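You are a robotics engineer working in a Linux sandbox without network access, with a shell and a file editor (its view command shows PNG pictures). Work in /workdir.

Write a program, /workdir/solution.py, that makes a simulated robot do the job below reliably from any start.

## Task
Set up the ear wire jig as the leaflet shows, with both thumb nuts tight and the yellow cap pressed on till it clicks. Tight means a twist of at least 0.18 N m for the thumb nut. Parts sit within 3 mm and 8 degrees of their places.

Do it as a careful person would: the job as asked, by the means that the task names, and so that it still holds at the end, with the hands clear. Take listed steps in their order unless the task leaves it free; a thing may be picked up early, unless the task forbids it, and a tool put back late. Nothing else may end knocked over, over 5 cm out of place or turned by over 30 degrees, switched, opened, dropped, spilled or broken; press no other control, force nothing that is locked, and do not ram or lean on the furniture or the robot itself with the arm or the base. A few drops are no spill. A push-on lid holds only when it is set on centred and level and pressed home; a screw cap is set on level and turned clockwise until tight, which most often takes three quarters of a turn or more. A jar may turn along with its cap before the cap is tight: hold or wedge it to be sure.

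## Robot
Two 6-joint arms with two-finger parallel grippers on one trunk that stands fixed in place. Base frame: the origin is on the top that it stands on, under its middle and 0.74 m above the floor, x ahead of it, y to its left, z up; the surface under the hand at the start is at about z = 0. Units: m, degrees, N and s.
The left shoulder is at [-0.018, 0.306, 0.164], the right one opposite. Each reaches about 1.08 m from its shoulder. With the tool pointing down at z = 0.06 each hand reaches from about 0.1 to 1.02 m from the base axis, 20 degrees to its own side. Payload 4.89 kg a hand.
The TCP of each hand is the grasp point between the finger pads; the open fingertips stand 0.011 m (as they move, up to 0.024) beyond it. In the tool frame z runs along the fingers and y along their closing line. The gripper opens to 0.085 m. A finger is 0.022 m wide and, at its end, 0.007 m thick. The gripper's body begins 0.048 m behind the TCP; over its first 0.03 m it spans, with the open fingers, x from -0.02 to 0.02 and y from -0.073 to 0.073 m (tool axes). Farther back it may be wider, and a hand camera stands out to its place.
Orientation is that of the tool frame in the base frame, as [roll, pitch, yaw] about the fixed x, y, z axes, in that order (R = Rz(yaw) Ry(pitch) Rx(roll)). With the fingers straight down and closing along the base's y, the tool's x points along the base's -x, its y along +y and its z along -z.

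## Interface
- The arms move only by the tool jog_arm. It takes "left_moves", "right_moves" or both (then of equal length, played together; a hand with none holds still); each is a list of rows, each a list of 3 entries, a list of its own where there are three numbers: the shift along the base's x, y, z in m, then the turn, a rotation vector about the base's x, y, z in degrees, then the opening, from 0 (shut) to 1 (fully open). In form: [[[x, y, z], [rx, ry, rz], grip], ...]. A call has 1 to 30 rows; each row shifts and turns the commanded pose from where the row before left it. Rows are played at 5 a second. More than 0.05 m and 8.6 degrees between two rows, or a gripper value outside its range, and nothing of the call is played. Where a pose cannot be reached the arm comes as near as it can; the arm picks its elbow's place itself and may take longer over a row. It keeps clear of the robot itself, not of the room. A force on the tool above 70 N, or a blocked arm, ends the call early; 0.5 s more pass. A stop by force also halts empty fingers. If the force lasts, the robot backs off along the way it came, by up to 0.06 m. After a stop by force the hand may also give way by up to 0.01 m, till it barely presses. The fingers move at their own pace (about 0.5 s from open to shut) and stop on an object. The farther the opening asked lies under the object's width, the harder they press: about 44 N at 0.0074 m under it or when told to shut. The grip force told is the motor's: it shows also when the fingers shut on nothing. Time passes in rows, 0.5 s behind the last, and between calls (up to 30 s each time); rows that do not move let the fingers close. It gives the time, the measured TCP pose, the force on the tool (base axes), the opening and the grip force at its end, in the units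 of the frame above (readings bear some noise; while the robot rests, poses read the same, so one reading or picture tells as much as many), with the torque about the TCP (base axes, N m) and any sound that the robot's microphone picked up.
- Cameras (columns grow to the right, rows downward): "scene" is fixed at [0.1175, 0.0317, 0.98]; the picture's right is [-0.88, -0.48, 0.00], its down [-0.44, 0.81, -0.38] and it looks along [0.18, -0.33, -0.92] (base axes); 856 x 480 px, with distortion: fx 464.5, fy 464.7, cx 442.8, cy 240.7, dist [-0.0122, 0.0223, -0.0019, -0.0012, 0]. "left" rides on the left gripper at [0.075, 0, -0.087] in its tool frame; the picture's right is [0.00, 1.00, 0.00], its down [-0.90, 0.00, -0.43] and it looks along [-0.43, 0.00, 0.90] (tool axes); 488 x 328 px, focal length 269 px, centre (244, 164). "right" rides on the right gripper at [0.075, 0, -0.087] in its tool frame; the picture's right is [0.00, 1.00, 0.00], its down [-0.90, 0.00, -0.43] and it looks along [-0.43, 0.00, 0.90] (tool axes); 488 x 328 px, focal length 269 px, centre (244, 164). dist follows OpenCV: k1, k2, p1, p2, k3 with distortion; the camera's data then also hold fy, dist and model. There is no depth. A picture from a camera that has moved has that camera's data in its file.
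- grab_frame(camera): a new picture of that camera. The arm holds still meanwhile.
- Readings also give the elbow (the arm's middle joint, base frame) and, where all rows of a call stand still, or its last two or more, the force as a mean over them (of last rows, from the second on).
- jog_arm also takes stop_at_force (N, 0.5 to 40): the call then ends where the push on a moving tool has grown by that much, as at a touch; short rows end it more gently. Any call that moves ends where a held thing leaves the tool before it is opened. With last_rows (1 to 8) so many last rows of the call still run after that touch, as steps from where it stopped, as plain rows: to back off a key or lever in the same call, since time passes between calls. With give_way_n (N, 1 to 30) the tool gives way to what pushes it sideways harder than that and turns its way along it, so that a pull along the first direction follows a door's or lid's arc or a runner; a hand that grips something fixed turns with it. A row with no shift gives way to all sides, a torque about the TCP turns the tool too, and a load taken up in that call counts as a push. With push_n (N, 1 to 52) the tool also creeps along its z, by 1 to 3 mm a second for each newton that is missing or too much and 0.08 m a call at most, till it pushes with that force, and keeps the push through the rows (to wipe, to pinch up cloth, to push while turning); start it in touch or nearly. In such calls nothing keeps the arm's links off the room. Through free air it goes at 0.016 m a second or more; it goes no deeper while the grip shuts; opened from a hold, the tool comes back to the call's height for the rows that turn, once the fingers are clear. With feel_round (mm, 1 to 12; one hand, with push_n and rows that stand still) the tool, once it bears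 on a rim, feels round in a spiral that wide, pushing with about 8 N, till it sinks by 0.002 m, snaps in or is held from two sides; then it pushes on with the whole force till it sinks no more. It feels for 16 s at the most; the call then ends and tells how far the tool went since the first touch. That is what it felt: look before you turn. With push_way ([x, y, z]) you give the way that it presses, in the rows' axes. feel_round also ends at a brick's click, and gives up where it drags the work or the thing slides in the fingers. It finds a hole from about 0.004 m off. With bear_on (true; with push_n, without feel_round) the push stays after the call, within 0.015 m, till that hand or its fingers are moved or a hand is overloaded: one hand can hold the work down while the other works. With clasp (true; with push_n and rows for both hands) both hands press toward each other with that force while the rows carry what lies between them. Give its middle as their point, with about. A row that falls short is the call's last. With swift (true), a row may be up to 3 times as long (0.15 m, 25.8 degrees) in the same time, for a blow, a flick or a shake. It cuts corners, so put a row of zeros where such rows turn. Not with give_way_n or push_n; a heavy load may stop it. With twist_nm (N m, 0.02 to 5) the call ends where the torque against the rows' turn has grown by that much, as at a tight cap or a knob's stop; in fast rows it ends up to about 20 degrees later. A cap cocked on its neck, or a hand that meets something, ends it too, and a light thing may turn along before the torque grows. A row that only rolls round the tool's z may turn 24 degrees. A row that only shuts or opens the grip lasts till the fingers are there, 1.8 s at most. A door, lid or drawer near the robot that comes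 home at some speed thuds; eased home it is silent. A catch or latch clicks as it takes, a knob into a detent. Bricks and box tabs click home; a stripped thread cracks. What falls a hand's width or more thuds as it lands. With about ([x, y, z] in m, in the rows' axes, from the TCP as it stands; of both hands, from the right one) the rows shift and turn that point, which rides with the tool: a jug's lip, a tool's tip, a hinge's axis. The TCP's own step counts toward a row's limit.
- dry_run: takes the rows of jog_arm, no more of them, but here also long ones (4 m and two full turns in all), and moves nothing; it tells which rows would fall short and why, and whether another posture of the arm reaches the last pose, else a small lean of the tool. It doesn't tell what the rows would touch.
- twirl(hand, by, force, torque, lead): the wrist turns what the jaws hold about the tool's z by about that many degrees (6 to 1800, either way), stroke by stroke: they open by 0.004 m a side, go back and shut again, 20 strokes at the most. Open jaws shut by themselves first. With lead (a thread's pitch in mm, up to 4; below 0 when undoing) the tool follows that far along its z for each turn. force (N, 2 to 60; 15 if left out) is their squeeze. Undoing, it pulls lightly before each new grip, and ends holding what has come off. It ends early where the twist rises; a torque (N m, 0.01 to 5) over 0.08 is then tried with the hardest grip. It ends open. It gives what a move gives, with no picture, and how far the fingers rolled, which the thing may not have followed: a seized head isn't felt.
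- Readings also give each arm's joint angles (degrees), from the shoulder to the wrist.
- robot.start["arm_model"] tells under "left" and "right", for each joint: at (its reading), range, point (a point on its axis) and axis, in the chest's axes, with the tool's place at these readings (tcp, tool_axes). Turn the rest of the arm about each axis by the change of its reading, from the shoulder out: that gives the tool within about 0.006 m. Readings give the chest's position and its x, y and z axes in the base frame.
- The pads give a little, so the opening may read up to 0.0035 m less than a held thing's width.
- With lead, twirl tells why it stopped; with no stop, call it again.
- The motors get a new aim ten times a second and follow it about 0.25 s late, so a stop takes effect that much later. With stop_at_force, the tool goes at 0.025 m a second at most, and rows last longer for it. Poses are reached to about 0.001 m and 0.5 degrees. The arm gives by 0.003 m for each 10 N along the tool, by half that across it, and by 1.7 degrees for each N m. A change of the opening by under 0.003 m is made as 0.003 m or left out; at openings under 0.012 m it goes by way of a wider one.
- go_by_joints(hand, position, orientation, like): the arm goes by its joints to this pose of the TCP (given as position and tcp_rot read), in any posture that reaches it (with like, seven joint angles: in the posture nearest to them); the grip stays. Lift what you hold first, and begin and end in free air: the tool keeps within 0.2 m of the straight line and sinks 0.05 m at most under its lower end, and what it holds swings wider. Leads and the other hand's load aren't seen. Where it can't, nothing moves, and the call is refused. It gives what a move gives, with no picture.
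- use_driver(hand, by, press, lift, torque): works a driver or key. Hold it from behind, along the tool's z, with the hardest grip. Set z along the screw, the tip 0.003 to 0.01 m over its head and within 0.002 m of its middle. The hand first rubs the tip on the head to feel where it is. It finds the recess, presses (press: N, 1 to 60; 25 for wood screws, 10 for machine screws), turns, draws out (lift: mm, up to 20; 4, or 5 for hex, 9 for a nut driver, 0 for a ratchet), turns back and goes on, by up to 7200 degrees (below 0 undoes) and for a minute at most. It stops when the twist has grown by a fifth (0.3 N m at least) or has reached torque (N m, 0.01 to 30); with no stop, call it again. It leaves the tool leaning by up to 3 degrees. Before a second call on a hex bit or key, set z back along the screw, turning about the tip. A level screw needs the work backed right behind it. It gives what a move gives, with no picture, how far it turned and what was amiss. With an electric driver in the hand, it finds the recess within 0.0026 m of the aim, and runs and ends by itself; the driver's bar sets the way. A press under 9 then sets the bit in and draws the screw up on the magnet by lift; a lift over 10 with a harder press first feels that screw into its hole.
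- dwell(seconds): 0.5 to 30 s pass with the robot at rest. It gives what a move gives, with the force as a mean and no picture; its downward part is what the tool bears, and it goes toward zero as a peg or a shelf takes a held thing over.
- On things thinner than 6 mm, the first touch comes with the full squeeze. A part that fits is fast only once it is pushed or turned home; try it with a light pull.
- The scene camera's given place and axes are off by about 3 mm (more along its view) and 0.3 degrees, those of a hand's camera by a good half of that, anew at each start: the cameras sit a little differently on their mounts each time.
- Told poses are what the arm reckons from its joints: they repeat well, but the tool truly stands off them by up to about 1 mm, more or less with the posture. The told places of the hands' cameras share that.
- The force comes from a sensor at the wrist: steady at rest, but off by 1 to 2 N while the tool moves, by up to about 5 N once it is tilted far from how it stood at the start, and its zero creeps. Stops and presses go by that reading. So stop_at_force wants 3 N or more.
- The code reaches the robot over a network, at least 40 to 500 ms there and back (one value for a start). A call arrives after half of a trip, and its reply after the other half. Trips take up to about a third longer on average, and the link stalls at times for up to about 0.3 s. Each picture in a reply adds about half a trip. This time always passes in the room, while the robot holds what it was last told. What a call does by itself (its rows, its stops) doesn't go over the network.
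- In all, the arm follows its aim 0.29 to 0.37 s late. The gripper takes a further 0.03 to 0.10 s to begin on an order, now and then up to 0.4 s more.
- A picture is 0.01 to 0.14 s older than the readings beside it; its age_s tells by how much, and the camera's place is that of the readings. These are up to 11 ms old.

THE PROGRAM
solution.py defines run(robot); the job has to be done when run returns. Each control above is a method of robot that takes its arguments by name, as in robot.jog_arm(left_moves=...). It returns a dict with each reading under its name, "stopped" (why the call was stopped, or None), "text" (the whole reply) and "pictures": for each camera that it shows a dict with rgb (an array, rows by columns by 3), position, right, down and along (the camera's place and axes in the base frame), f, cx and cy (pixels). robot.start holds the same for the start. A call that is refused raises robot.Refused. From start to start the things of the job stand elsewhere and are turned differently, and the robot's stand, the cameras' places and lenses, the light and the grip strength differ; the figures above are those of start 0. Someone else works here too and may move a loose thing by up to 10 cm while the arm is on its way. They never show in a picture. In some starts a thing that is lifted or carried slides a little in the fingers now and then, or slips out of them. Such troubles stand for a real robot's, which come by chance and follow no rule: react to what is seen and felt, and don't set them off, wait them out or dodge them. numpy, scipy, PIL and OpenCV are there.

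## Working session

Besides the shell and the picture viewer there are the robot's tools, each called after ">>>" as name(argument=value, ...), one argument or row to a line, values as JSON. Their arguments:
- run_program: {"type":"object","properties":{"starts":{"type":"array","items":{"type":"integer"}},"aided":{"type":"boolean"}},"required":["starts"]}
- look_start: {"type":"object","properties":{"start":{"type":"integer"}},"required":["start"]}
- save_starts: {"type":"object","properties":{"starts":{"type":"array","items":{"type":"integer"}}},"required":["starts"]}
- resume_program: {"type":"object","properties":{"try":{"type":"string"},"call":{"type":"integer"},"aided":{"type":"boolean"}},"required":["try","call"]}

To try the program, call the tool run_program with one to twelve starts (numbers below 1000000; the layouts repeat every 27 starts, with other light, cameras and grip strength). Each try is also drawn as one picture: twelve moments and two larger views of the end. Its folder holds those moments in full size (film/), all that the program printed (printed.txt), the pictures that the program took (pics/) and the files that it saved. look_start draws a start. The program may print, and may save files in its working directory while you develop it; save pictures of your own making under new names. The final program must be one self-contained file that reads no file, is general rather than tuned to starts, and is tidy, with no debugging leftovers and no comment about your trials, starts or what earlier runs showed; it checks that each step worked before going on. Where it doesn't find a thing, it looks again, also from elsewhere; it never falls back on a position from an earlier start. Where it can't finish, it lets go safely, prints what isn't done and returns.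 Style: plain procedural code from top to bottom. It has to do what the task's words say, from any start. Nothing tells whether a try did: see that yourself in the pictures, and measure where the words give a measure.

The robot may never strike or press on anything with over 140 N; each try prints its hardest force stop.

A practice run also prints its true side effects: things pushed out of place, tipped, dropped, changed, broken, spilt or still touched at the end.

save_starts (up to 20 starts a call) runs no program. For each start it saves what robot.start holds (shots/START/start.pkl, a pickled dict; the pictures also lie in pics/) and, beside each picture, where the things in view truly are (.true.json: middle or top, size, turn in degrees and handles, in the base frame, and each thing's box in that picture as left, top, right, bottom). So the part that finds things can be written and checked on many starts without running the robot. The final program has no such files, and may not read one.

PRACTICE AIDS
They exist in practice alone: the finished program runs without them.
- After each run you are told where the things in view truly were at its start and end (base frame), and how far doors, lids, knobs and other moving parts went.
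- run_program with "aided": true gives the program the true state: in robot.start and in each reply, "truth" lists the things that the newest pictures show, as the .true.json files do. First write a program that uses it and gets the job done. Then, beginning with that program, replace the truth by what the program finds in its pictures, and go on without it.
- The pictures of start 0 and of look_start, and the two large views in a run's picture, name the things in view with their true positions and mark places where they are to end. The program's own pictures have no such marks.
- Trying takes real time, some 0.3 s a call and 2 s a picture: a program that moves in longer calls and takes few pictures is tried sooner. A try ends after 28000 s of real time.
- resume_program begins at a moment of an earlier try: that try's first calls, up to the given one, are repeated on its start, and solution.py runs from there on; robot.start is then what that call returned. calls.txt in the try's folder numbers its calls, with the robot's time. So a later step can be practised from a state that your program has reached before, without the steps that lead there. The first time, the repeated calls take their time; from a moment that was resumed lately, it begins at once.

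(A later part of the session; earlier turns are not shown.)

```bash
cd /workdir && ls && ls dev dev/src && wc -l dev/src/* && cmp solution.py dev/solution_072.py && echo same && cat runs/072_start330/printed.txt | tail -40
```

```text
dev
pics
runs
shots
solution.py
start0
dev:
base.py
build.py
c.sh
cal19.npy
cal_check.py
cap_height.py
cap_test.py
close.sh
collect.py
debug.py
det
drops.py
dry.py
ed.py
edge.py
ends.py
fake.py
final_views.py
from_step.py
lib.py
m1.png
m2.png
meas1.py
meas2.py
meas3.py
meas4.py
mk_truth.py
mkdrops.py
mknuts.py
mont.py
names.py
only_cal.py
peek.py
pics_at.py
plan.sh
probe.py
pull.py
show.py
solution_025.py
solution_037.py
solution_042.py
solution_049.py
solution_055.py
solution_061.py
solution_067.py
solution_069.py
solution_072.py
src
src_024
stats.py
stress.py
sum.py
swing_test.py
t_271.py
t_cal.py
t_cal2.py
t_close.py
t_corner.py
t_drops.py
t_empty.py
t_hold.py
t_hold2.py
t_invert.py
t_nutvote.py
t_nutvote2.py
t_pinvote.py
t_plan.py
t_reach.py
t_room.py
t_seated.py
t_stuck.py
t_survey.py
tab.py
trace.txt
truth27.pkl
twist_head.py
twist_test.py
twist_test10.py
twist_test11.py
twist_test12.py
twist_test2.py
twist_test3.py
twist_test4.py
twist_test5.py
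twist_test6.py
twist_test7.py
twist_test8.py
twist_test9.py
util.py
window.py
x.png

dev/src:
a_geometry.py
b_drawings.py
c_robot.py
d_motion.py
e_camera.py
f_jig.py
g_parts.py
h_planning.py
i_handling.py
z_run.py
  108 dev/src/a_geometry.py
   78 dev/src/b_drawings.py
  169 dev/src/c_robot.py
  162 dev/src/d_motion.py
  209 dev/src/e_camera.py
  118 dev/src/f_jig.py
  419 dev/src/g_parts.py
  223 dev/src/h_planning.py
  298 dev/src/i_handling.py
  214 dev/src/z_run.py
 1998 total
same
A thumb nut is tightened to 0.40 N m.
A thumb nut is tightened to 0.40 N m.
Trying the stop peg again: stopped in row 13 (right hand): the held thing left the tool; the commanded pose is now the measured one.
The jig is set up.
```

```bash
cd /workdir && cat runs/072_start339/printed.txt | tail -40; cat dev/lib.py; cat dev/ed.py; cat dev/from_step.py
```

```text
A thumb nut is tightened to 0.32 N m.
A thumb nut is tightened to 0.33 N m.
Trying the bending lever again: stopped in row 6 (right hand): the held thing left the tool; the commanded pose is now the measured one.
Trying the bending lever again: the fingers met something on the way to the bending lever.
Trying the bending lever again: the fingers met something on the way to the bending lever.
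Trying the bending lever again: the fingers met something on the way to the bending lever.
Trying the bending lever again: the fingers met something on the way to the bending lever.
Trying the bending lever again: the fingers met something on the way to the bending lever.
Trying the bending lever again: the fingers met something on the way to the bending lever.
Trying the bending lever again: the fingers met something on the way to the bending lever.
Trying the bending lever again: the fingers met something on the way to the bending lever.
Stopped, as the fingers met something on the way to the bending lever.  Not fitted: bending lever, pivot cap, nylon roller, small former, large former, stop peg, stop peg, stop peg.
# loads the solution's sources into the caller's namespace, plus helpers to load saved pictures as views
import glob,pickle,json,os,sys,time
for _f in sorted(glob.glob('/workdir/dev/src/[a-y]*.py')): exec(compile(open(_f).read(),_f,'exec'))
np.set_printoptions(suppress=True,precision=4,linewidth=160)
def picture(path):
    d=json.load(open(path.replace('.png','.json')))
    d={k:(np.array(v) if isinstance(v,list) else v) for k,v in d.items()}
    d['rgb']=cv2.imread(path)[:,:,::-1].copy(); return d
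def blank(): return dict(room=[],leaflet=[],fixtures=[],loose=[],strangers=[],hunches=[],tried=[],seated=[],held=None,barred=[],opening=0.085,width=0.085,mount=np.eye(4))
def save(name,im): cv2.imwrite(name,np.ascontiguousarray(np.clip(im,0,255).astype(np.uint8)[:,:,::-1]) if im.ndim==3 else im)
def grid(ims,cols):
    h=max(i.shape[0] for i in ims);w=max(i.shape[1] for i in ims)
    M=np.zeros(((len(ims)+cols-1)//cols*h,cols*w,3),np.uint8)
    for k,i in enumerate(ims): M[k//cols*h:k//cols*h+i.shape[0],k%cols*w:k%cols*w+i.shape[1]]=np.clip(i if i.ndim==3 else i[...,None],0,255)
    return M
def xyz(T): return np.r_[T[:3,3]*1000,Rotation.from_matrix(T[:3,:3]).as_euler('xyz',degrees=True)].round(1)
OFFY=[0,-.05,-.3,0,-.3,0,0,0,-.1,-.3,-.2,-.2,0,-.15,0,-.1,0,-.2,-.3,-.05,0,-.2,-.35,-.05,0,-.2,0]
def off(s): return np.array([-.05 if s%27 in (15,22) else 0,OFFY[s%27],0])
def raw_run(folder): return sum((pickle.load(open(f,'rb')) for f in sorted(glob.glob(folder+'/views*.pkl'))),[])
def load_run(folder):
    L=raw_run(folder)
    for v in L: v['picture']['rgb']=cv2.imdecode(v['picture']['rgb'],1); v['s'].setdefault('camera',inverse(L[0]['s']['tool'])@told_pose(L[0]['picture']))
    return L
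def true_things(tr):
    if isinstance(tr,dict): tr=tr.get('things') or sum([x['things'] if isinstance(x,dict) else x for x in tr.values()],[])
    return tr or []
DATA=sorted(glob.glob('/workdir/runs/01[1-3]_start*'),key=lambda f:int(f.split('start')[1])%27)
def dataset(folder):
    """state, views (calibrated), merged truth"""
    L=load_run(folder); s=blank(); s.update(L[-1]['s']); set_jig(s,s['jig']); s.setdefault('camera',inverse(L[3]['s']['tool'])@told_pose(L[3]['picture'])); views=[]; T={}
    for v in L:
        w=make_view(dict(s,tool=v['s']['tool'],width=v['s']['width']),v['picture']); w['n']=v['n']; w['truth']=true_things(v['truth']); views.append(w)
        for t in w['truth']:
            if not any(u['name']==t['name'] and length(np.array(u['centre'])-t['centre'])<0.004 for u in T.values()): T[len(T)]=t
    return s,views,list(T.values())
def crop(v,p,r=0.03,n=160,things=(),image=None):
    rr=r/((p-v['eye'][:3,3])@v['eye'][:3,2])*v['f'];y,x=np.mgrid[-rr:rr:n*1j,-rr:rr:n*1j];c=pixels(v,p)
    im=np.clip(sample(v['image'] if image is None else image,c+np.dstack([x,y]),cv2.INTER_CUBIC),0,255)
    if image is None: im=np.clip(im*150/max(60,np.median(im)),0,255)
    im=np.ascontiguousarray(im.astype(np.uint8))
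    for t in things:
        P,_=part_edges(t['kind'])(apply(inverse(t['pose']),v['eye'][:3,3]))
        for q in (pixels(v,apply(t['pose'],P))-c+rr)/(2*rr)*(n-1): cv2.circle(im,(int(round(q[0])),int(round(q[1]))),1,(0,255,255),-1)
    return im
def maskim(v):
    im=np.dstack([v['free']*90.]*3).astype(np.float32)
    for c,col in dict(blue=(0,80,255),red=(255,0,0),gold=(255,200,0),black=(160,0,200),white=(255,255,255)).items(): im[v['colours'][c]>0]=col
    return im
def restore(v):
    """state and view of one logged picture"""
    s=blank(); s.update(v['s']); s.update({k:list(x) for k,x in v['things'].items()}); s['held']=v['held']
    w=make_view(s,v['picture']); w['n']=v['n']; w['truth']=true_things(v['truth']); return s,w
import warnings; warnings.filterwarnings('ignore',message='Gimbal')
def load_final(folder, done=0):
    """state and a function n -> view for a run of the final build (no views.pkl)"""
    k=int(folder.split('start')[1]); s=blank(); s.update(pickle.load(open('/workdir/dev/truth27.pkl','rb'))[k%27][0])
    s.update(loose=[],strangers=[],hunches=[],tried=[],held=None,barred=[],mount=np.eye(4))
    s['camera']=raw_run('/workdir/runs/058_start272')[0]['s']['camera']
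    P={int(os.path.basename(p).split('_')[0]):p for p in glob.glob(folder+'/pics/*_right.png')}; N=sorted(P)
    def view(n):
        q=picture(P[n]); s['tool']=s['aim']=told_pose(q)@inverse(s['camera']); g=np.float32(q['rgb']).mean(2)
        vs=[make_view(dict(s,width=w),q) for w in (0,.008,.013,.019,.024,.029,.034,.04,.085)]
        v=min(vs,key=lambda v:g[:260][v['open'][:260]==0].mean()); v['n']=n; return v
    best=None
    for i in range(1,6):
        vs=[view(n) for n in N[i:i+5]]
        if all(length(on_level(v,v['centre'],.02)-s['jig'][:3,3])<.08 and v['eye'][2,3]<.38 for v in vs): break
    s['mount'],T=best_mount(vs,s['jig']); set_jig(s,T); paint(s,view(N[i]))
    s['seated']=[thing_at(kind,s['jig']@T) for kind,T in STEPS[:done]]
    return s,view,N
def sub(p,a,b):
    import glob
    p=glob.glob('/workdir/dev/src/'+p+'*')[0];t=open(p).read();assert t.count(a)==1,(p,a,t.count(a));open(p,'w').write(t.replace(a,b))
def between(p,a,b,new):
    import glob
    p=glob.glob('/workdir/dev/src/'+p+'*')[0];t=open(p).read();i=t.index(a);j=t.index(b,i+1) if b else len(t);open(p,'w').write(t[:i]+new+t[j:])
def run(robot):
    s = dict(robot=robot, room=[], leaflet=[], fixtures=[], loose=[], strangers=[], hunches=[], seated=[],
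             barred=[], tried=[], held=None, clicked=False, opening=FULLY_OPEN, mount=np.eye(4),
             turns=itertools.count())
    note(s, robot.dwell(seconds=0.5))
    s["aim"], s["camera"] = s["tool"], inverse(s["tool"]) @ told_pose(robot.grab_frame(camera='right')["pictures"]["right"])
    find_jig(s); find_leaflet(s)
    s['seated'] = [thing_at(kind, s['jig'] @ T) for kind, T in STEPS[:DONE]]
    views = calibrate(s)
    s['seated'] = [thing_at(kind, s['jig'] @ T) for kind, T in STEPS[:DONE]]
    survey(s, views)
    for kind, seat in STEPS[DONE:UPTO]:
        do_step(s, kind, s['jig'] @ seat, look_first=True)
    stand_clear(s)
DONE, UPTO = 6, 7
```

```bash
cd /workdir && cat dev/src/i_handling.py dev/src/z_run.py
```

```text
# ---------------------------------------------------------------- taking and setting down


def feel_down(s, T, beyond, force):
    """Go straight to a pose and on below it till the tool meets something; tell how far above the pose that was."""
    stopped = play(s, straight(s["aim"], T, 0.004) + straight(T, shifted(T, -beyond * UP), 0.002),
                   stop_at_force=force)["stopped"]
    if stopped and "changed by as much" not in stopped:
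        raise Trouble(stopped)
    return s["tool"][2, 3] - T[2, 3]


def withdraw(s):
    """Lift the hand off the work, and draw it back if the arm can fold up that far."""
    here = s["aim"]
    up, back = straight(here, raised(here), 0.008), straight(raised(here), backed_off(here))
    move(s, up + back if can_follow(s, up + back) else up)


def let_go(s):
    set_opening(s, max(s["width"], s["held"]["width"]) + RELEASE)
    s["held"] = None


def take(s, thing, ways):
    """Take a thing in the first of the ways that the arm can follow to its end; tell which that was, or None."""
    for way in ways:
        s["opening"] = way["opening"]
        if clear_way(s, *way_down(way["put"])) and travel(s, *way_down(way["take"])):
            break
    else:
        return None
    view = snap(s)
    paint(s, view)
    seen = refined(s, thing, [view], RESTING * [0.3, 0.3, 0, 0, 0, 0.1])
    if likeness(s, thing, [view]) is None:
        seen = thing
    elif (seen["score"] < 0.45 and seen["support"] < 0.65) or length(middle_of(seen) - middle_of(thing)) > 0.004:
        raise Trouble(f"the {thing['kind']} is no longer where it was")
    tool = seen["pose"] @ inverse(thing["pose"]) @ way["take"]
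    move(s, straight(s["aim"], raised(tool)))
    if feel_down(s, tool, 0, 5) > 0.003:
        raise Trouble(f"the fingers met something on the way to the {thing['kind']}")
    set_opening(s, max(0, way["width"] - 0.01))
    if not -0.004 < s["width"] - way["width"] < 0.002:
        set_opening(s, max(way["opening"], s["width"] + RELEASE))
        raise Trouble(f"the fingers did not close on the {thing['kind']}")
    miss = (tool[:3, 3] - s["tool"][:3, 3]) @ tool[:3, :3]
    s["held"] = dict(kind=thing["kind"], pose=shifted(inverse(way["grip"]), miss * [1, 0, 1]), width=way["width"])
    s["loose"], s["tried"] = without(s["loose"], [thing]), []
    aside = way_out(s, seen, tool, way["width"])
    out, up = shifted(s["aim"], aside + MM * UP), raised(shifted(s["aim"], aside))
    stopped = play(s, straight(s["aim"], out, 0.005) + straight(out, up, 0.005), stop_at_force=30)["stopped"]
    if stopped:
        if s["width"] > way["width"] - 0.005:
            let_go(s)
        raise Trouble(f"the {thing['kind']} did not come along")
    s["clicked"] &= thing["kind"] != "pivot cap"
    move(s, straight(s["aim"], backed_off(shifted(tool, aside))))
    return way


def shove(s, thing):
    """Push a part toward a handier spot with the shut fingers; tell whether there was a way to."""
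    s["opening"] = 0
    for poses, shift in ways_to_shove(s, thing):
        tool = stand_over(s, poses, 0, obstacles(s))
        if tool is not None:
            move(s, straight(s["aim"], raised(tool)))
            if feel_down(s, tool, 0, 5) < 0.002:
                play(s, straight(s["aim"], shifted(tool, shift), 0.003), stop_at_force=8)
                s["hunches"].append(thing_at(thing["kind"], shifted(thing["pose"], unit(shift) * SHOVE), 0.5))
            withdraw(s)
            return True
    return False


def tug(s, thing):
    """Pinch a part's edge and drag it out from where no finger gets behind it; tell whether there was a way to."""
    for opening, beside, ends in ways_to_tug(s, thing):
        s["opening"] = opening
        if travel(s, backed_off(beside), [raised(beside), beside, ends[0]]):
            move(s, straight(s["aim"], raised(beside)))
            if feel_down(s, beside, 0, 5) < 0.002:
                end = next((T for T in ends[::-1] if can_follow(s, [T])), ends[0])
                play(s, straight(s["aim"], end, 0.003), stop_at_force=6)
                s["aim"] = s["tool"]
                set_opening(s, 0)
                play(s, straight(s["aim"], shifted(beside, 0.002 * UP), 0.003), stop_at_force=12)
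                s["hunches"].append(thing_at(thing["kind"], shifted(thing["pose"], (beside - end)[:3, 3]), 0.5))
                set_opening(s, opening + RELEASE)
            withdraw(s)
            return True
    return False


def check_hold(s, view):
    """Measure in a view how the held part sits in the fingers.  If it has swung round, it has to be gripped anew."""
    views = [dict(view, eye=inverse(view["tool"]) @ view["eye"], screens=[])]
    held = s["held"]
    edges, tips = part_edges(held["kind"]), pose(z=fingertip(held["width"]) - 0.005)
    fits = [fit(views, edges, held["pose"], [0.001, 0.0003, 0.0002, 0, 0.01, 0], (4, 3, 2, 1.5))]
    for swing in range(-60, 61, 5):
        guess = tips @ pose(pitch=swing) @ inverse(tips) @ held["pose"]
        fits.append(fit(views, edges, guess, [0.002, 0.0003, 0.003, 0, 0.05, 0], (6, 4, 3, 2, 1.5)))
    unswung = max(support for T, _, support in fits if length(turn_between(T, held["pose"])) < 12)
    T, _, support = max(fits, key=lambda each: each[2])
    if support > unswung + 0.45:
        s["held"] = dict(held, pose=T)
        raise Trouble(f"the {held['kind']} has swung round in the fingers")
    s["held"] = dict(held, pose=fits[0][0])


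def plate_offset(s, view):
    """How far off its known place the plate appears in a view: the arm's own error in that posture."""
    screens = s["fixtures"][2:] + solids_of(s["seated"])
    if s["held"]:
        screens += placed(view["tool"] @ s["held"]["pose"], KINDS[s["held"]["kind"]]["solids"])
    spread = [0.001, 0.001, 0.0002, 0, 0, 0]
    T, _, support = fit([view], plate_edges, s["jig"], spread, (4, 3, 2, 1.5), grown(screens, 0.001))
    return (T - s["jig"])[:3, 3] * (support > 0.3)


def put_down(s, places):
    """Set the held part down on the bench."""
    held = s["held"]
    tool = stand_over(s, places @ inverse(held["pose"]), held["width"] + RELEASE, without(obstacles(s), s["room"][:1]))
    if tool is None:
        raise NoWay(f"there is no way to put the {held['kind']} down")
    move(s, straight(s["aim"], raised(tool)))
    feel_down(s, tool, 0.02, 4)
    s["loose"].append(thing_at(held["kind"], tool @ held["pose"]))
    let_go(s)
    move(s, straight(s["aim"], s["aim"] @ pose(z=-0.015), 0.004))
    withdraw(s)


def insert(s, seats):
    """Bring the held part into its seat, as far as it goes without being fastened."""
    kind, width = s["held"]["kind"], s["held"]["width"]
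    entry, proud = KINDS[kind]["entry"] * MM, KINDS[kind]["proud"] * MM
    tool = stand_over(s, seats @ inverse(s["held"]["pose"]), width + RELEASE, obstacles(s))
    if tool is None:
        raise NoWay(f"the {kind} cannot be brought to its seat as it is held")
    seat = tool @ s["held"]["pose"]
    for push, wide in ((10, 2.5), (15, 5)):
        for height in (0.03, entry + 0.004, entry + 0.003):
            view = snap(s)
            check_hold(s, view)
            tool = shifted(seat, plate_offset(s, view)) @ inverse(s["held"]["pose"])
            if feel_down(s, shifted(tool, height * UP), 0, 6) > 0.002:
                break
        if feel_down(s, shifted(tool, proud * UP), 0.006, 7) < 0.002:
            return
        reply = play(s, [s["aim"]] * 2, push_n=push, feel_round=wide, push_way=[0, 0, -1])
        s["aim"] = s["tool"]
        if s["width"] < width - 0.005:
            raise Trouble(f"the {kind} left the fingers")
        if s["tool"][2, 3] - tool[2, 3] < (entry + proud) / 2 or "it sank" in reply["text"]:
            return
        move(s, straight(s["aim"], raised(tool), 0.008))
    raise Trouble(f"the {kind} did not go into its seat")


# ---------------------------------------------------------------- fastening and checking

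HOME = 0.002
SNUG, LEAST_TWIST, MOST_TWIST = 0.2, 0.22, 0.4


def come_down_on(s, point, opening, swing):
    """Bring the fingertips down to a point, and tell how far above it they were stopped.

    The hand stands as upright as it can, with room to sink further and to roll by swing degrees either way.
    """
    s["opening"] = opening
    outward = np.degrees(np.arctan2(*(point - SHOULDER)[1::-1]))
    for lean in (0, 1.5, 3, 5, 10, 20):
        over = pose(*point, pitch=lean, yaw=outward)
        poses = np.array([over @ pose(z=fingertip(opening), yaw=yaw) @ DOWN for yaw in range(0, 360, 15)])
        for roll in range(-swing, swing + 1, 15):
            poses = poses[clearance(s, poses @ pose(z=0.005, yaw=roll), opening, [])[1] > 0.007]
        if len(poses) and (tool := stand_over(s, poses, opening, obstacles(s))) is not None:
            return feel_down(s, tool, 0, 5)
    raise NoWay("the hand cannot stand upright there")


def reach_round_nut(s, seat):
    if come_down_on(s, apply(seat, [0, 0, 0.0095]), 0.034, 45) > 0.002:
        raise Trouble("the fingers do not get round the thumb nut")


def run_down(s, seat):
    """Give the thumb nut on a stud a few turns; tell whether that has made it snug."""
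    reach_round_nut(s, seat)
    reply = note(s, s["robot"].twirl(hand="right", by=800, force=30, torque=SNUG, lead=1))
    s["aim"] = s["tool"]
    set_opening(s, 0.036)
    withdraw(s)
    return "rose to the torque" in reply["text"]


def unscrew(s, nut):
    """Take a thumb nut off the stud on which it stands, and put it down."""
    if come_down_on(s, middle_of(nut) - 0.002 * UP, 0.034, 45) > 0.002:
        raise Trouble("the fingers do not get round the thumb nut")
    held = dict(kind=nut["kind"], pose=inverse(s["tool"]) @ nut["pose"], width=0.0255)
    note(s, s["robot"].twirl(hand="right", by=-800, force=30, lead=-1))
    s["aim"] = s["tool"]
    if s["width"] > held["width"] + 0.002:
        raise Trouble("the thumb nut did not come off its stud")
    s["held"], s["loose"] = held, without(s["loose"], [nut])
    set_opening(s, held["width"] - 0.01)
    withdraw(s)
    put_down(s, resting_places(s, nut["kind"], nut["pose"], obstacles(s)))


def twist(s):
    return s["robot"].dwell(seconds=0.5)["right_moment"][2]


def pull_tight(s, seat, leverage):
    """Tighten a snug thumb nut, with a twist of leverage times the fingers' squeeze; tell whether that was reached.

    Fingers that shut on a snug nut's corners twist it one way or the other.  So the nut is first eased back
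    till it runs free, and the twist is counted from there.
    """
    reach_round_nut(s, seat)
    start, idle, tight = s["aim"], twist(s), False
    set_opening(s, 0)
    play(s, straight(start, start @ pose(yaw=-45)))
    torque = float(np.clip(leverage * s["squeeze"], LEAST_TWIST, MOST_TWIST))
    if all(abs(twist(s) - idle) < 0.07 for _ in range(4)):
        reply = play(s, [start @ pose(yaw=yaw) for yaw in range(-42, 46, 3)], twist_nm=torque)
        tight = "torque grew" in (reply["stopped"] or "")
    set_opening(s, 0.036)
    withdraw(s)
    if tight:
        print(f"A thumb nut is tightened to {torque:.2f} N m.")
    return tight


def tighten(s, seat):
    """Run down the thumb nut that stands on its stud and pull it tight, asking for less if the fingers slip."""
    for _ in range(8):
        if run_down(s, seat) and any(pull_tight(s, seat, leverage) for leverage in (0.015, 0.014, 0.012, 0.01)):
            return
    raise Trouble("the thumb nut did not get tight")


def press(s, thing, force):
    """Press on a thing's top with the shut fingers, harder and harder, till it clicks or the force is reached."""
    top = np.r_[thing["pose"][:2, 3], rim_points(thing["solids"])[:, 2].max()]
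    come_down_on(s, top + MM * UP, 0, 0)
    touch, rest = s["aim"], s["force"][2]
    for depth in np.arange(0.002, 0.03, 0.0015):
        if play(s, [shifted(touch, -depth * UP)])["stopped"] or s["clicked"] or s["force"][2] - rest > force:
            break
    play(s, straight(s["aim"], touch, 0.004))
    withdraw(s)


def straighten(s, seat):
    """Turn the lever into line, by shutting the fingers on its handle where that should be."""
    poses = np.array([seat @ pose(0.135, 0, 0.006, pitch=tilt, yaw=yaw) @ pose(z=fingertip(0.03)) @ DOWN
                      for tilt in range(-30, 31, 15) for yaw in (0, 180)])
    s["opening"] = 0.034
    tool = stand_over(s, poses, s["opening"], obstacles(s))
    if tool is None or feel_down(s, tool, 0, 5) > 0.003:
        raise Trouble("the fingers do not get round the lever's handle")
    set_opening(s, 0.013)
    set_opening(s, 0.026)
    withdraw(s)


def as_seated(s, kind, seat, views):
    """A part as it is found at its seat in some views, with how far its middle is above and beside its place."""
    views = [dict(view, eye=shifted(view["eye"], -plate_offset(s, view))) for view in views]
    guesses = [thing_at(kind, shifted(seat, up * UP)) for up in np.arange(0, 0.016, 0.003)]
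    spread = [0.0005, 0.0005, 0.003, 0.03, 0.03, 0.03]
    thing = max((refined(s, guess, views, spread) for guess in guesses), key=score_of)
    x, y, z = (rim_points(thing["solids"]) - rim_points(guesses[0]["solids"])).mean(0)
    return dict(thing, height=z, aside=np.hypot(x, y))


def inspect(s, kind, seat):
    """Look closely at a seat, and from further sides if there is doubt.  Returns the part that is in it, or None."""
    views = []
    for least, highest in ((0.62, KINDS[kind]["proud"] * MM + HOME), (0.55, np.inf)):
        views = look_round(s, thing_at(kind, seat), 40, views)
        thing = as_seated(s, kind, seat, views)
        in_line = length((thing["pose"] - seat)[:2, 3]) < 0.0025 and angle_between(thing["pose"][:3, 2], UP) < 7
        if thing["score"] > least and thing["height"] < highest and in_line:
            s["loose"] = [other for other in s["loose"] if gap_between(thing, other) > -0.0035]
            return thing
    return None


# ---------------------------------------------------------------- the job


def recover(s):
    """After trouble: get the hand empty and clear of everything."""
    note(s, s["robot"].dwell(seconds=2))
    s["aim"], held = s["tool"], s["held"]
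    dropped = held and s["width"] < held["width"] - 0.005
    if dropped:
        s["held"] = None
    if s["tool"][2, 3] < 0.09:
        with contextlib.suppress(Trouble):
            withdraw(s)
    if dropped:
        take_stock(s, look_round(s, thing_at(held["kind"], pose(*s["tool"][:2, 3]))))
        survey(s)
    elif held:
        for tilt in (pose(), pose(pitch=90), pose(pitch=-90), s["tool"] @ held["pose"]):
            with contextlib.suppress(NoWay):
                return put_down(s, resting_places(s, held["kind"], tilt, obstacles(s)))
        raise NoWay(f"there is no way to put the {held['kind']} down")


def relocate(s, thing):
    """Take a part to a handy spot, to rest there in any pose; if it cannot be gripped, push or drag it along."""
    kind, solids = thing["kind"], obstacles(s, [thing])
    for tilts in (rests(kind, [0]), [thing["pose"]]):
        places = np.vstack([resting_places(s, kind, T, solids) for T in tilts])
        if take(s, thing, ways_to_take(s, thing, places, solids)):
            return put_down(s, places)
    if not shove(s, thing) and not tug(s, thing):
        raise NoWay(f"the {kind} cannot be got at")


def clear_away(s, thing, least=0.69):
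    """Move a loose part that is in the way; forget it if a close look does not make it that sure."""
    examine(s, thing, thing["kind"])
    there = [other for other in s["loose"] if gap_between(thing, other) < -0.0035]
    thing = max(there, key=score_of, default=None)
    if thing and trust(s, thing) > least:
        relocate(s, thing)
    elif thing and thing["score"] < least:
        s["loose"] = without(s["loose"], there)


def neighbours(s, things, within):
    """The other loose things that are close to some things, the nearest first."""
    others = without(s["loose"], things)
    gaps = [min(gap_between(thing, other) for thing in things) for other in others]
    return [others[i] for i in np.argsort(gaps) if gaps[i] < within]


def hems_in(s, fitted, thing):
    """Whether a loose thing can be gripped now, but not once a part is fitted."""
    solids = obstacles(s, [thing])
    places = resting_places(s, thing["kind"], thing["pose"], solids)
    now, later = (ways_to_take(s, thing, places, solids + more, 0) for more in ([], grown(fitted["solids"], 0.002)))
    return bool(now and not later)


def make_room(s, fitted):
    """Before a part is fitted, move the loose things that are in its way, and those that it would hem in."""
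    beneath = thing_at(fitted["kind"], shifted(fitted["pose"], -0.015 * UP))
    for other in neighbours(s, [fitted, beneath], 0.004):
        if other["kind"] != fitted["kind"]:
            clear_away(s, other)
    for other in neighbours(s, [fitted], 0.04):
        if other["kind"] != fitted["kind"] and among(other, s["tried"]) < 2 and hems_in(s, fitted, other):
            s["tried"].append(middle_of(other))
            clear_away(s, other, 0.56)


def fetch(s, kind, seat):
    """Find a part and set it into its seat, by way of resting places where it has to be gripped anew."""
    seats, fitted = seat @ alike(kind), thing_at(kind, seat)
    make_room(s, fitted)
    for attempt in range(6):
        thing = find(s, kind)
        if kind == "thumb nut" and thing["pose"][2, 2] < -0.9 and length((thing["pose"] - seat)[:2, 3]) < HOME:
            unscrew(s, thing)
            continue
        s["tried"].append(middle_of(thing))
        way = take(s, thing, plan(s, thing, seats))
        if way and way["goals"] is seats:
            insert(s, seats)
            let_go(s)
            return withdraw(s)
        if way:
            put_down(s, way["goals"])
        elif attempt % 2 == 0 and (in_the_way := neighbours(s, [thing, fitted], 0.04)):
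            clear_away(s, in_the_way[0])
        else:
            relocate(s, thing)
    raise Trouble(f"no fitting grip on the {kind} was found")


def fasten(s, thing, seat):
    """Tighten, press home or line up a part that is in its seat, if it needs that; returns it as it is then seen."""
    kind = thing["kind"]
    if kind == "thumb nut":
        tighten(s, seat)
    elif kind == "pivot cap":
        press(s, thing, 55)
        if not s["clicked"]:
            raise Trouble("the pivot cap did not click")
    elif kind != "bending lever" and thing["height"] > HOME:
        press(s, thing, 25)
    elif kind == "bending lever" and thing["height"] < HOME < thing["aside"]:
        straighten(s, seat)
    else:
        return thing
    return inspect(s, kind, seat)


def do_step(s, kind, seat, look_first=False):
    """Fit one part and see that it sits.  After trouble the step goes on from how things then stand."""
    troubles = []
    while len(troubles) < 10 and sum(isinstance(trouble, Lost) for trouble in troubles) < 2:
        try:
            if troubles:
                print(f"Trying the {kind} again: {troubles[-1]}.")
                recover(s)
            thing = look_first and inspect(s, kind, seat)
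            look_first = True
            if not thing:
                fetch(s, kind, seat)
                thing = inspect(s, kind, seat)
            thing = thing and fasten(s, thing, seat)
            if thing and thing["height"] < HOME:
                return s["seated"].append(thing_at(kind, seat))
            if thing and kind != "thumb nut":
                s["loose"].append(thing)
                look_first = False
            survey(s)
            raise Trouble(f"the {kind} does not sit in its place")
        except (Trouble, s["robot"].Refused) as why:
            troubles.append(why)
    raise Trouble(troubles[-1])


def get_bearings(s):
    """Find the jig, the leaflet and the loose parts."""
    for tries_left in (2, 1, 0):
        try:
            clear_the_stage(s)
            find_jig(s)
            find_leaflet(s)
            return survey(s, calibrate(s))
        except Trouble:
            if not tries_left:
                raise
            recover(s)


def sits(thing):
    return thing is not None and thing["score"] > 0.5 and max(thing["height"], thing["aside"]) < HOME


def check_all(s):
    """Look the finished jig over, and see again to any part that does not sit at several looks."""
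    views = look_round(s, dict(solids=s["fixtures"][:1]))
    for thing in list(s["seated"]):
        kind, seat, s["seated"] = thing["kind"], thing["pose"], without(s["seated"], [thing])
        seen = as_seated(s, kind, seat, views)
        for _ in range(2):
            with contextlib.suppress(NoWay):
                seen = seen if sits(seen) else inspect(s, kind, seat)
        if sits(seen):
            s["seated"].append(thing)
        else:
            do_step(s, kind, seat, look_first=True)


def press_cap_again(s):
    """A knock on the lever can prise the cap out of its catch, by too little to be seen: so press it once more."""
    cap = next(thing for thing in s["seated"] if thing["kind"] == "pivot cap")
    s["seated"], s["clicked"] = without(s["seated"], [cap]), False
    press(s, cap, 45)
    s["seated"].append(cap)
    if s["clicked"]:
        print("The pivot cap had come up, and has clicked home again.")


def stand_clear(s):
    """Leave the hand empty and high above the bench."""
    for _ in range(3):
        with contextlib.suppress(Trouble, s["robot"].Refused):
            recover(s)
            if travel(s, pose(0.3, -0.25, 0.4) @ DOWN):
                return
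    if s["held"]:
        with contextlib.suppress(Trouble):
            feel_down(s, s["aim"], s["aim"][2, 3], 4)
            let_go(s)
            withdraw(s)


def run(robot):
    s = dict(robot=robot, room=[], leaflet=[], fixtures=[], loose=[], strangers=[], hunches=[], seated=[],
             barred=[], tried=[], held=None, clicked=False, opening=FULLY_OPEN, mount=np.eye(4),
             turns=itertools.count())
    note(s, robot.start)
    s["aim"], s["camera"] = s["tool"], inverse(s["tool"]) @ told_pose(robot.start["pictures"]["right"])
    try:
        get_bearings(s)
        for kind, seat in STEPS:
            do_step(s, kind, s["jig"] @ seat)
        check_all(s)
        press_cap_again(s)
        print("The jig is set up.")
    except (Trouble, robot.Refused) as why:
        missing = Counter(kind for kind, _ in STEPS) - Counter(thing["kind"] for thing in s["seated"])
        print(f"Stopped, as {why}.  Not fitted: {', '.join(missing.elements()) or 'none, but not all is checked'}.")
    stand_clear(s)
```

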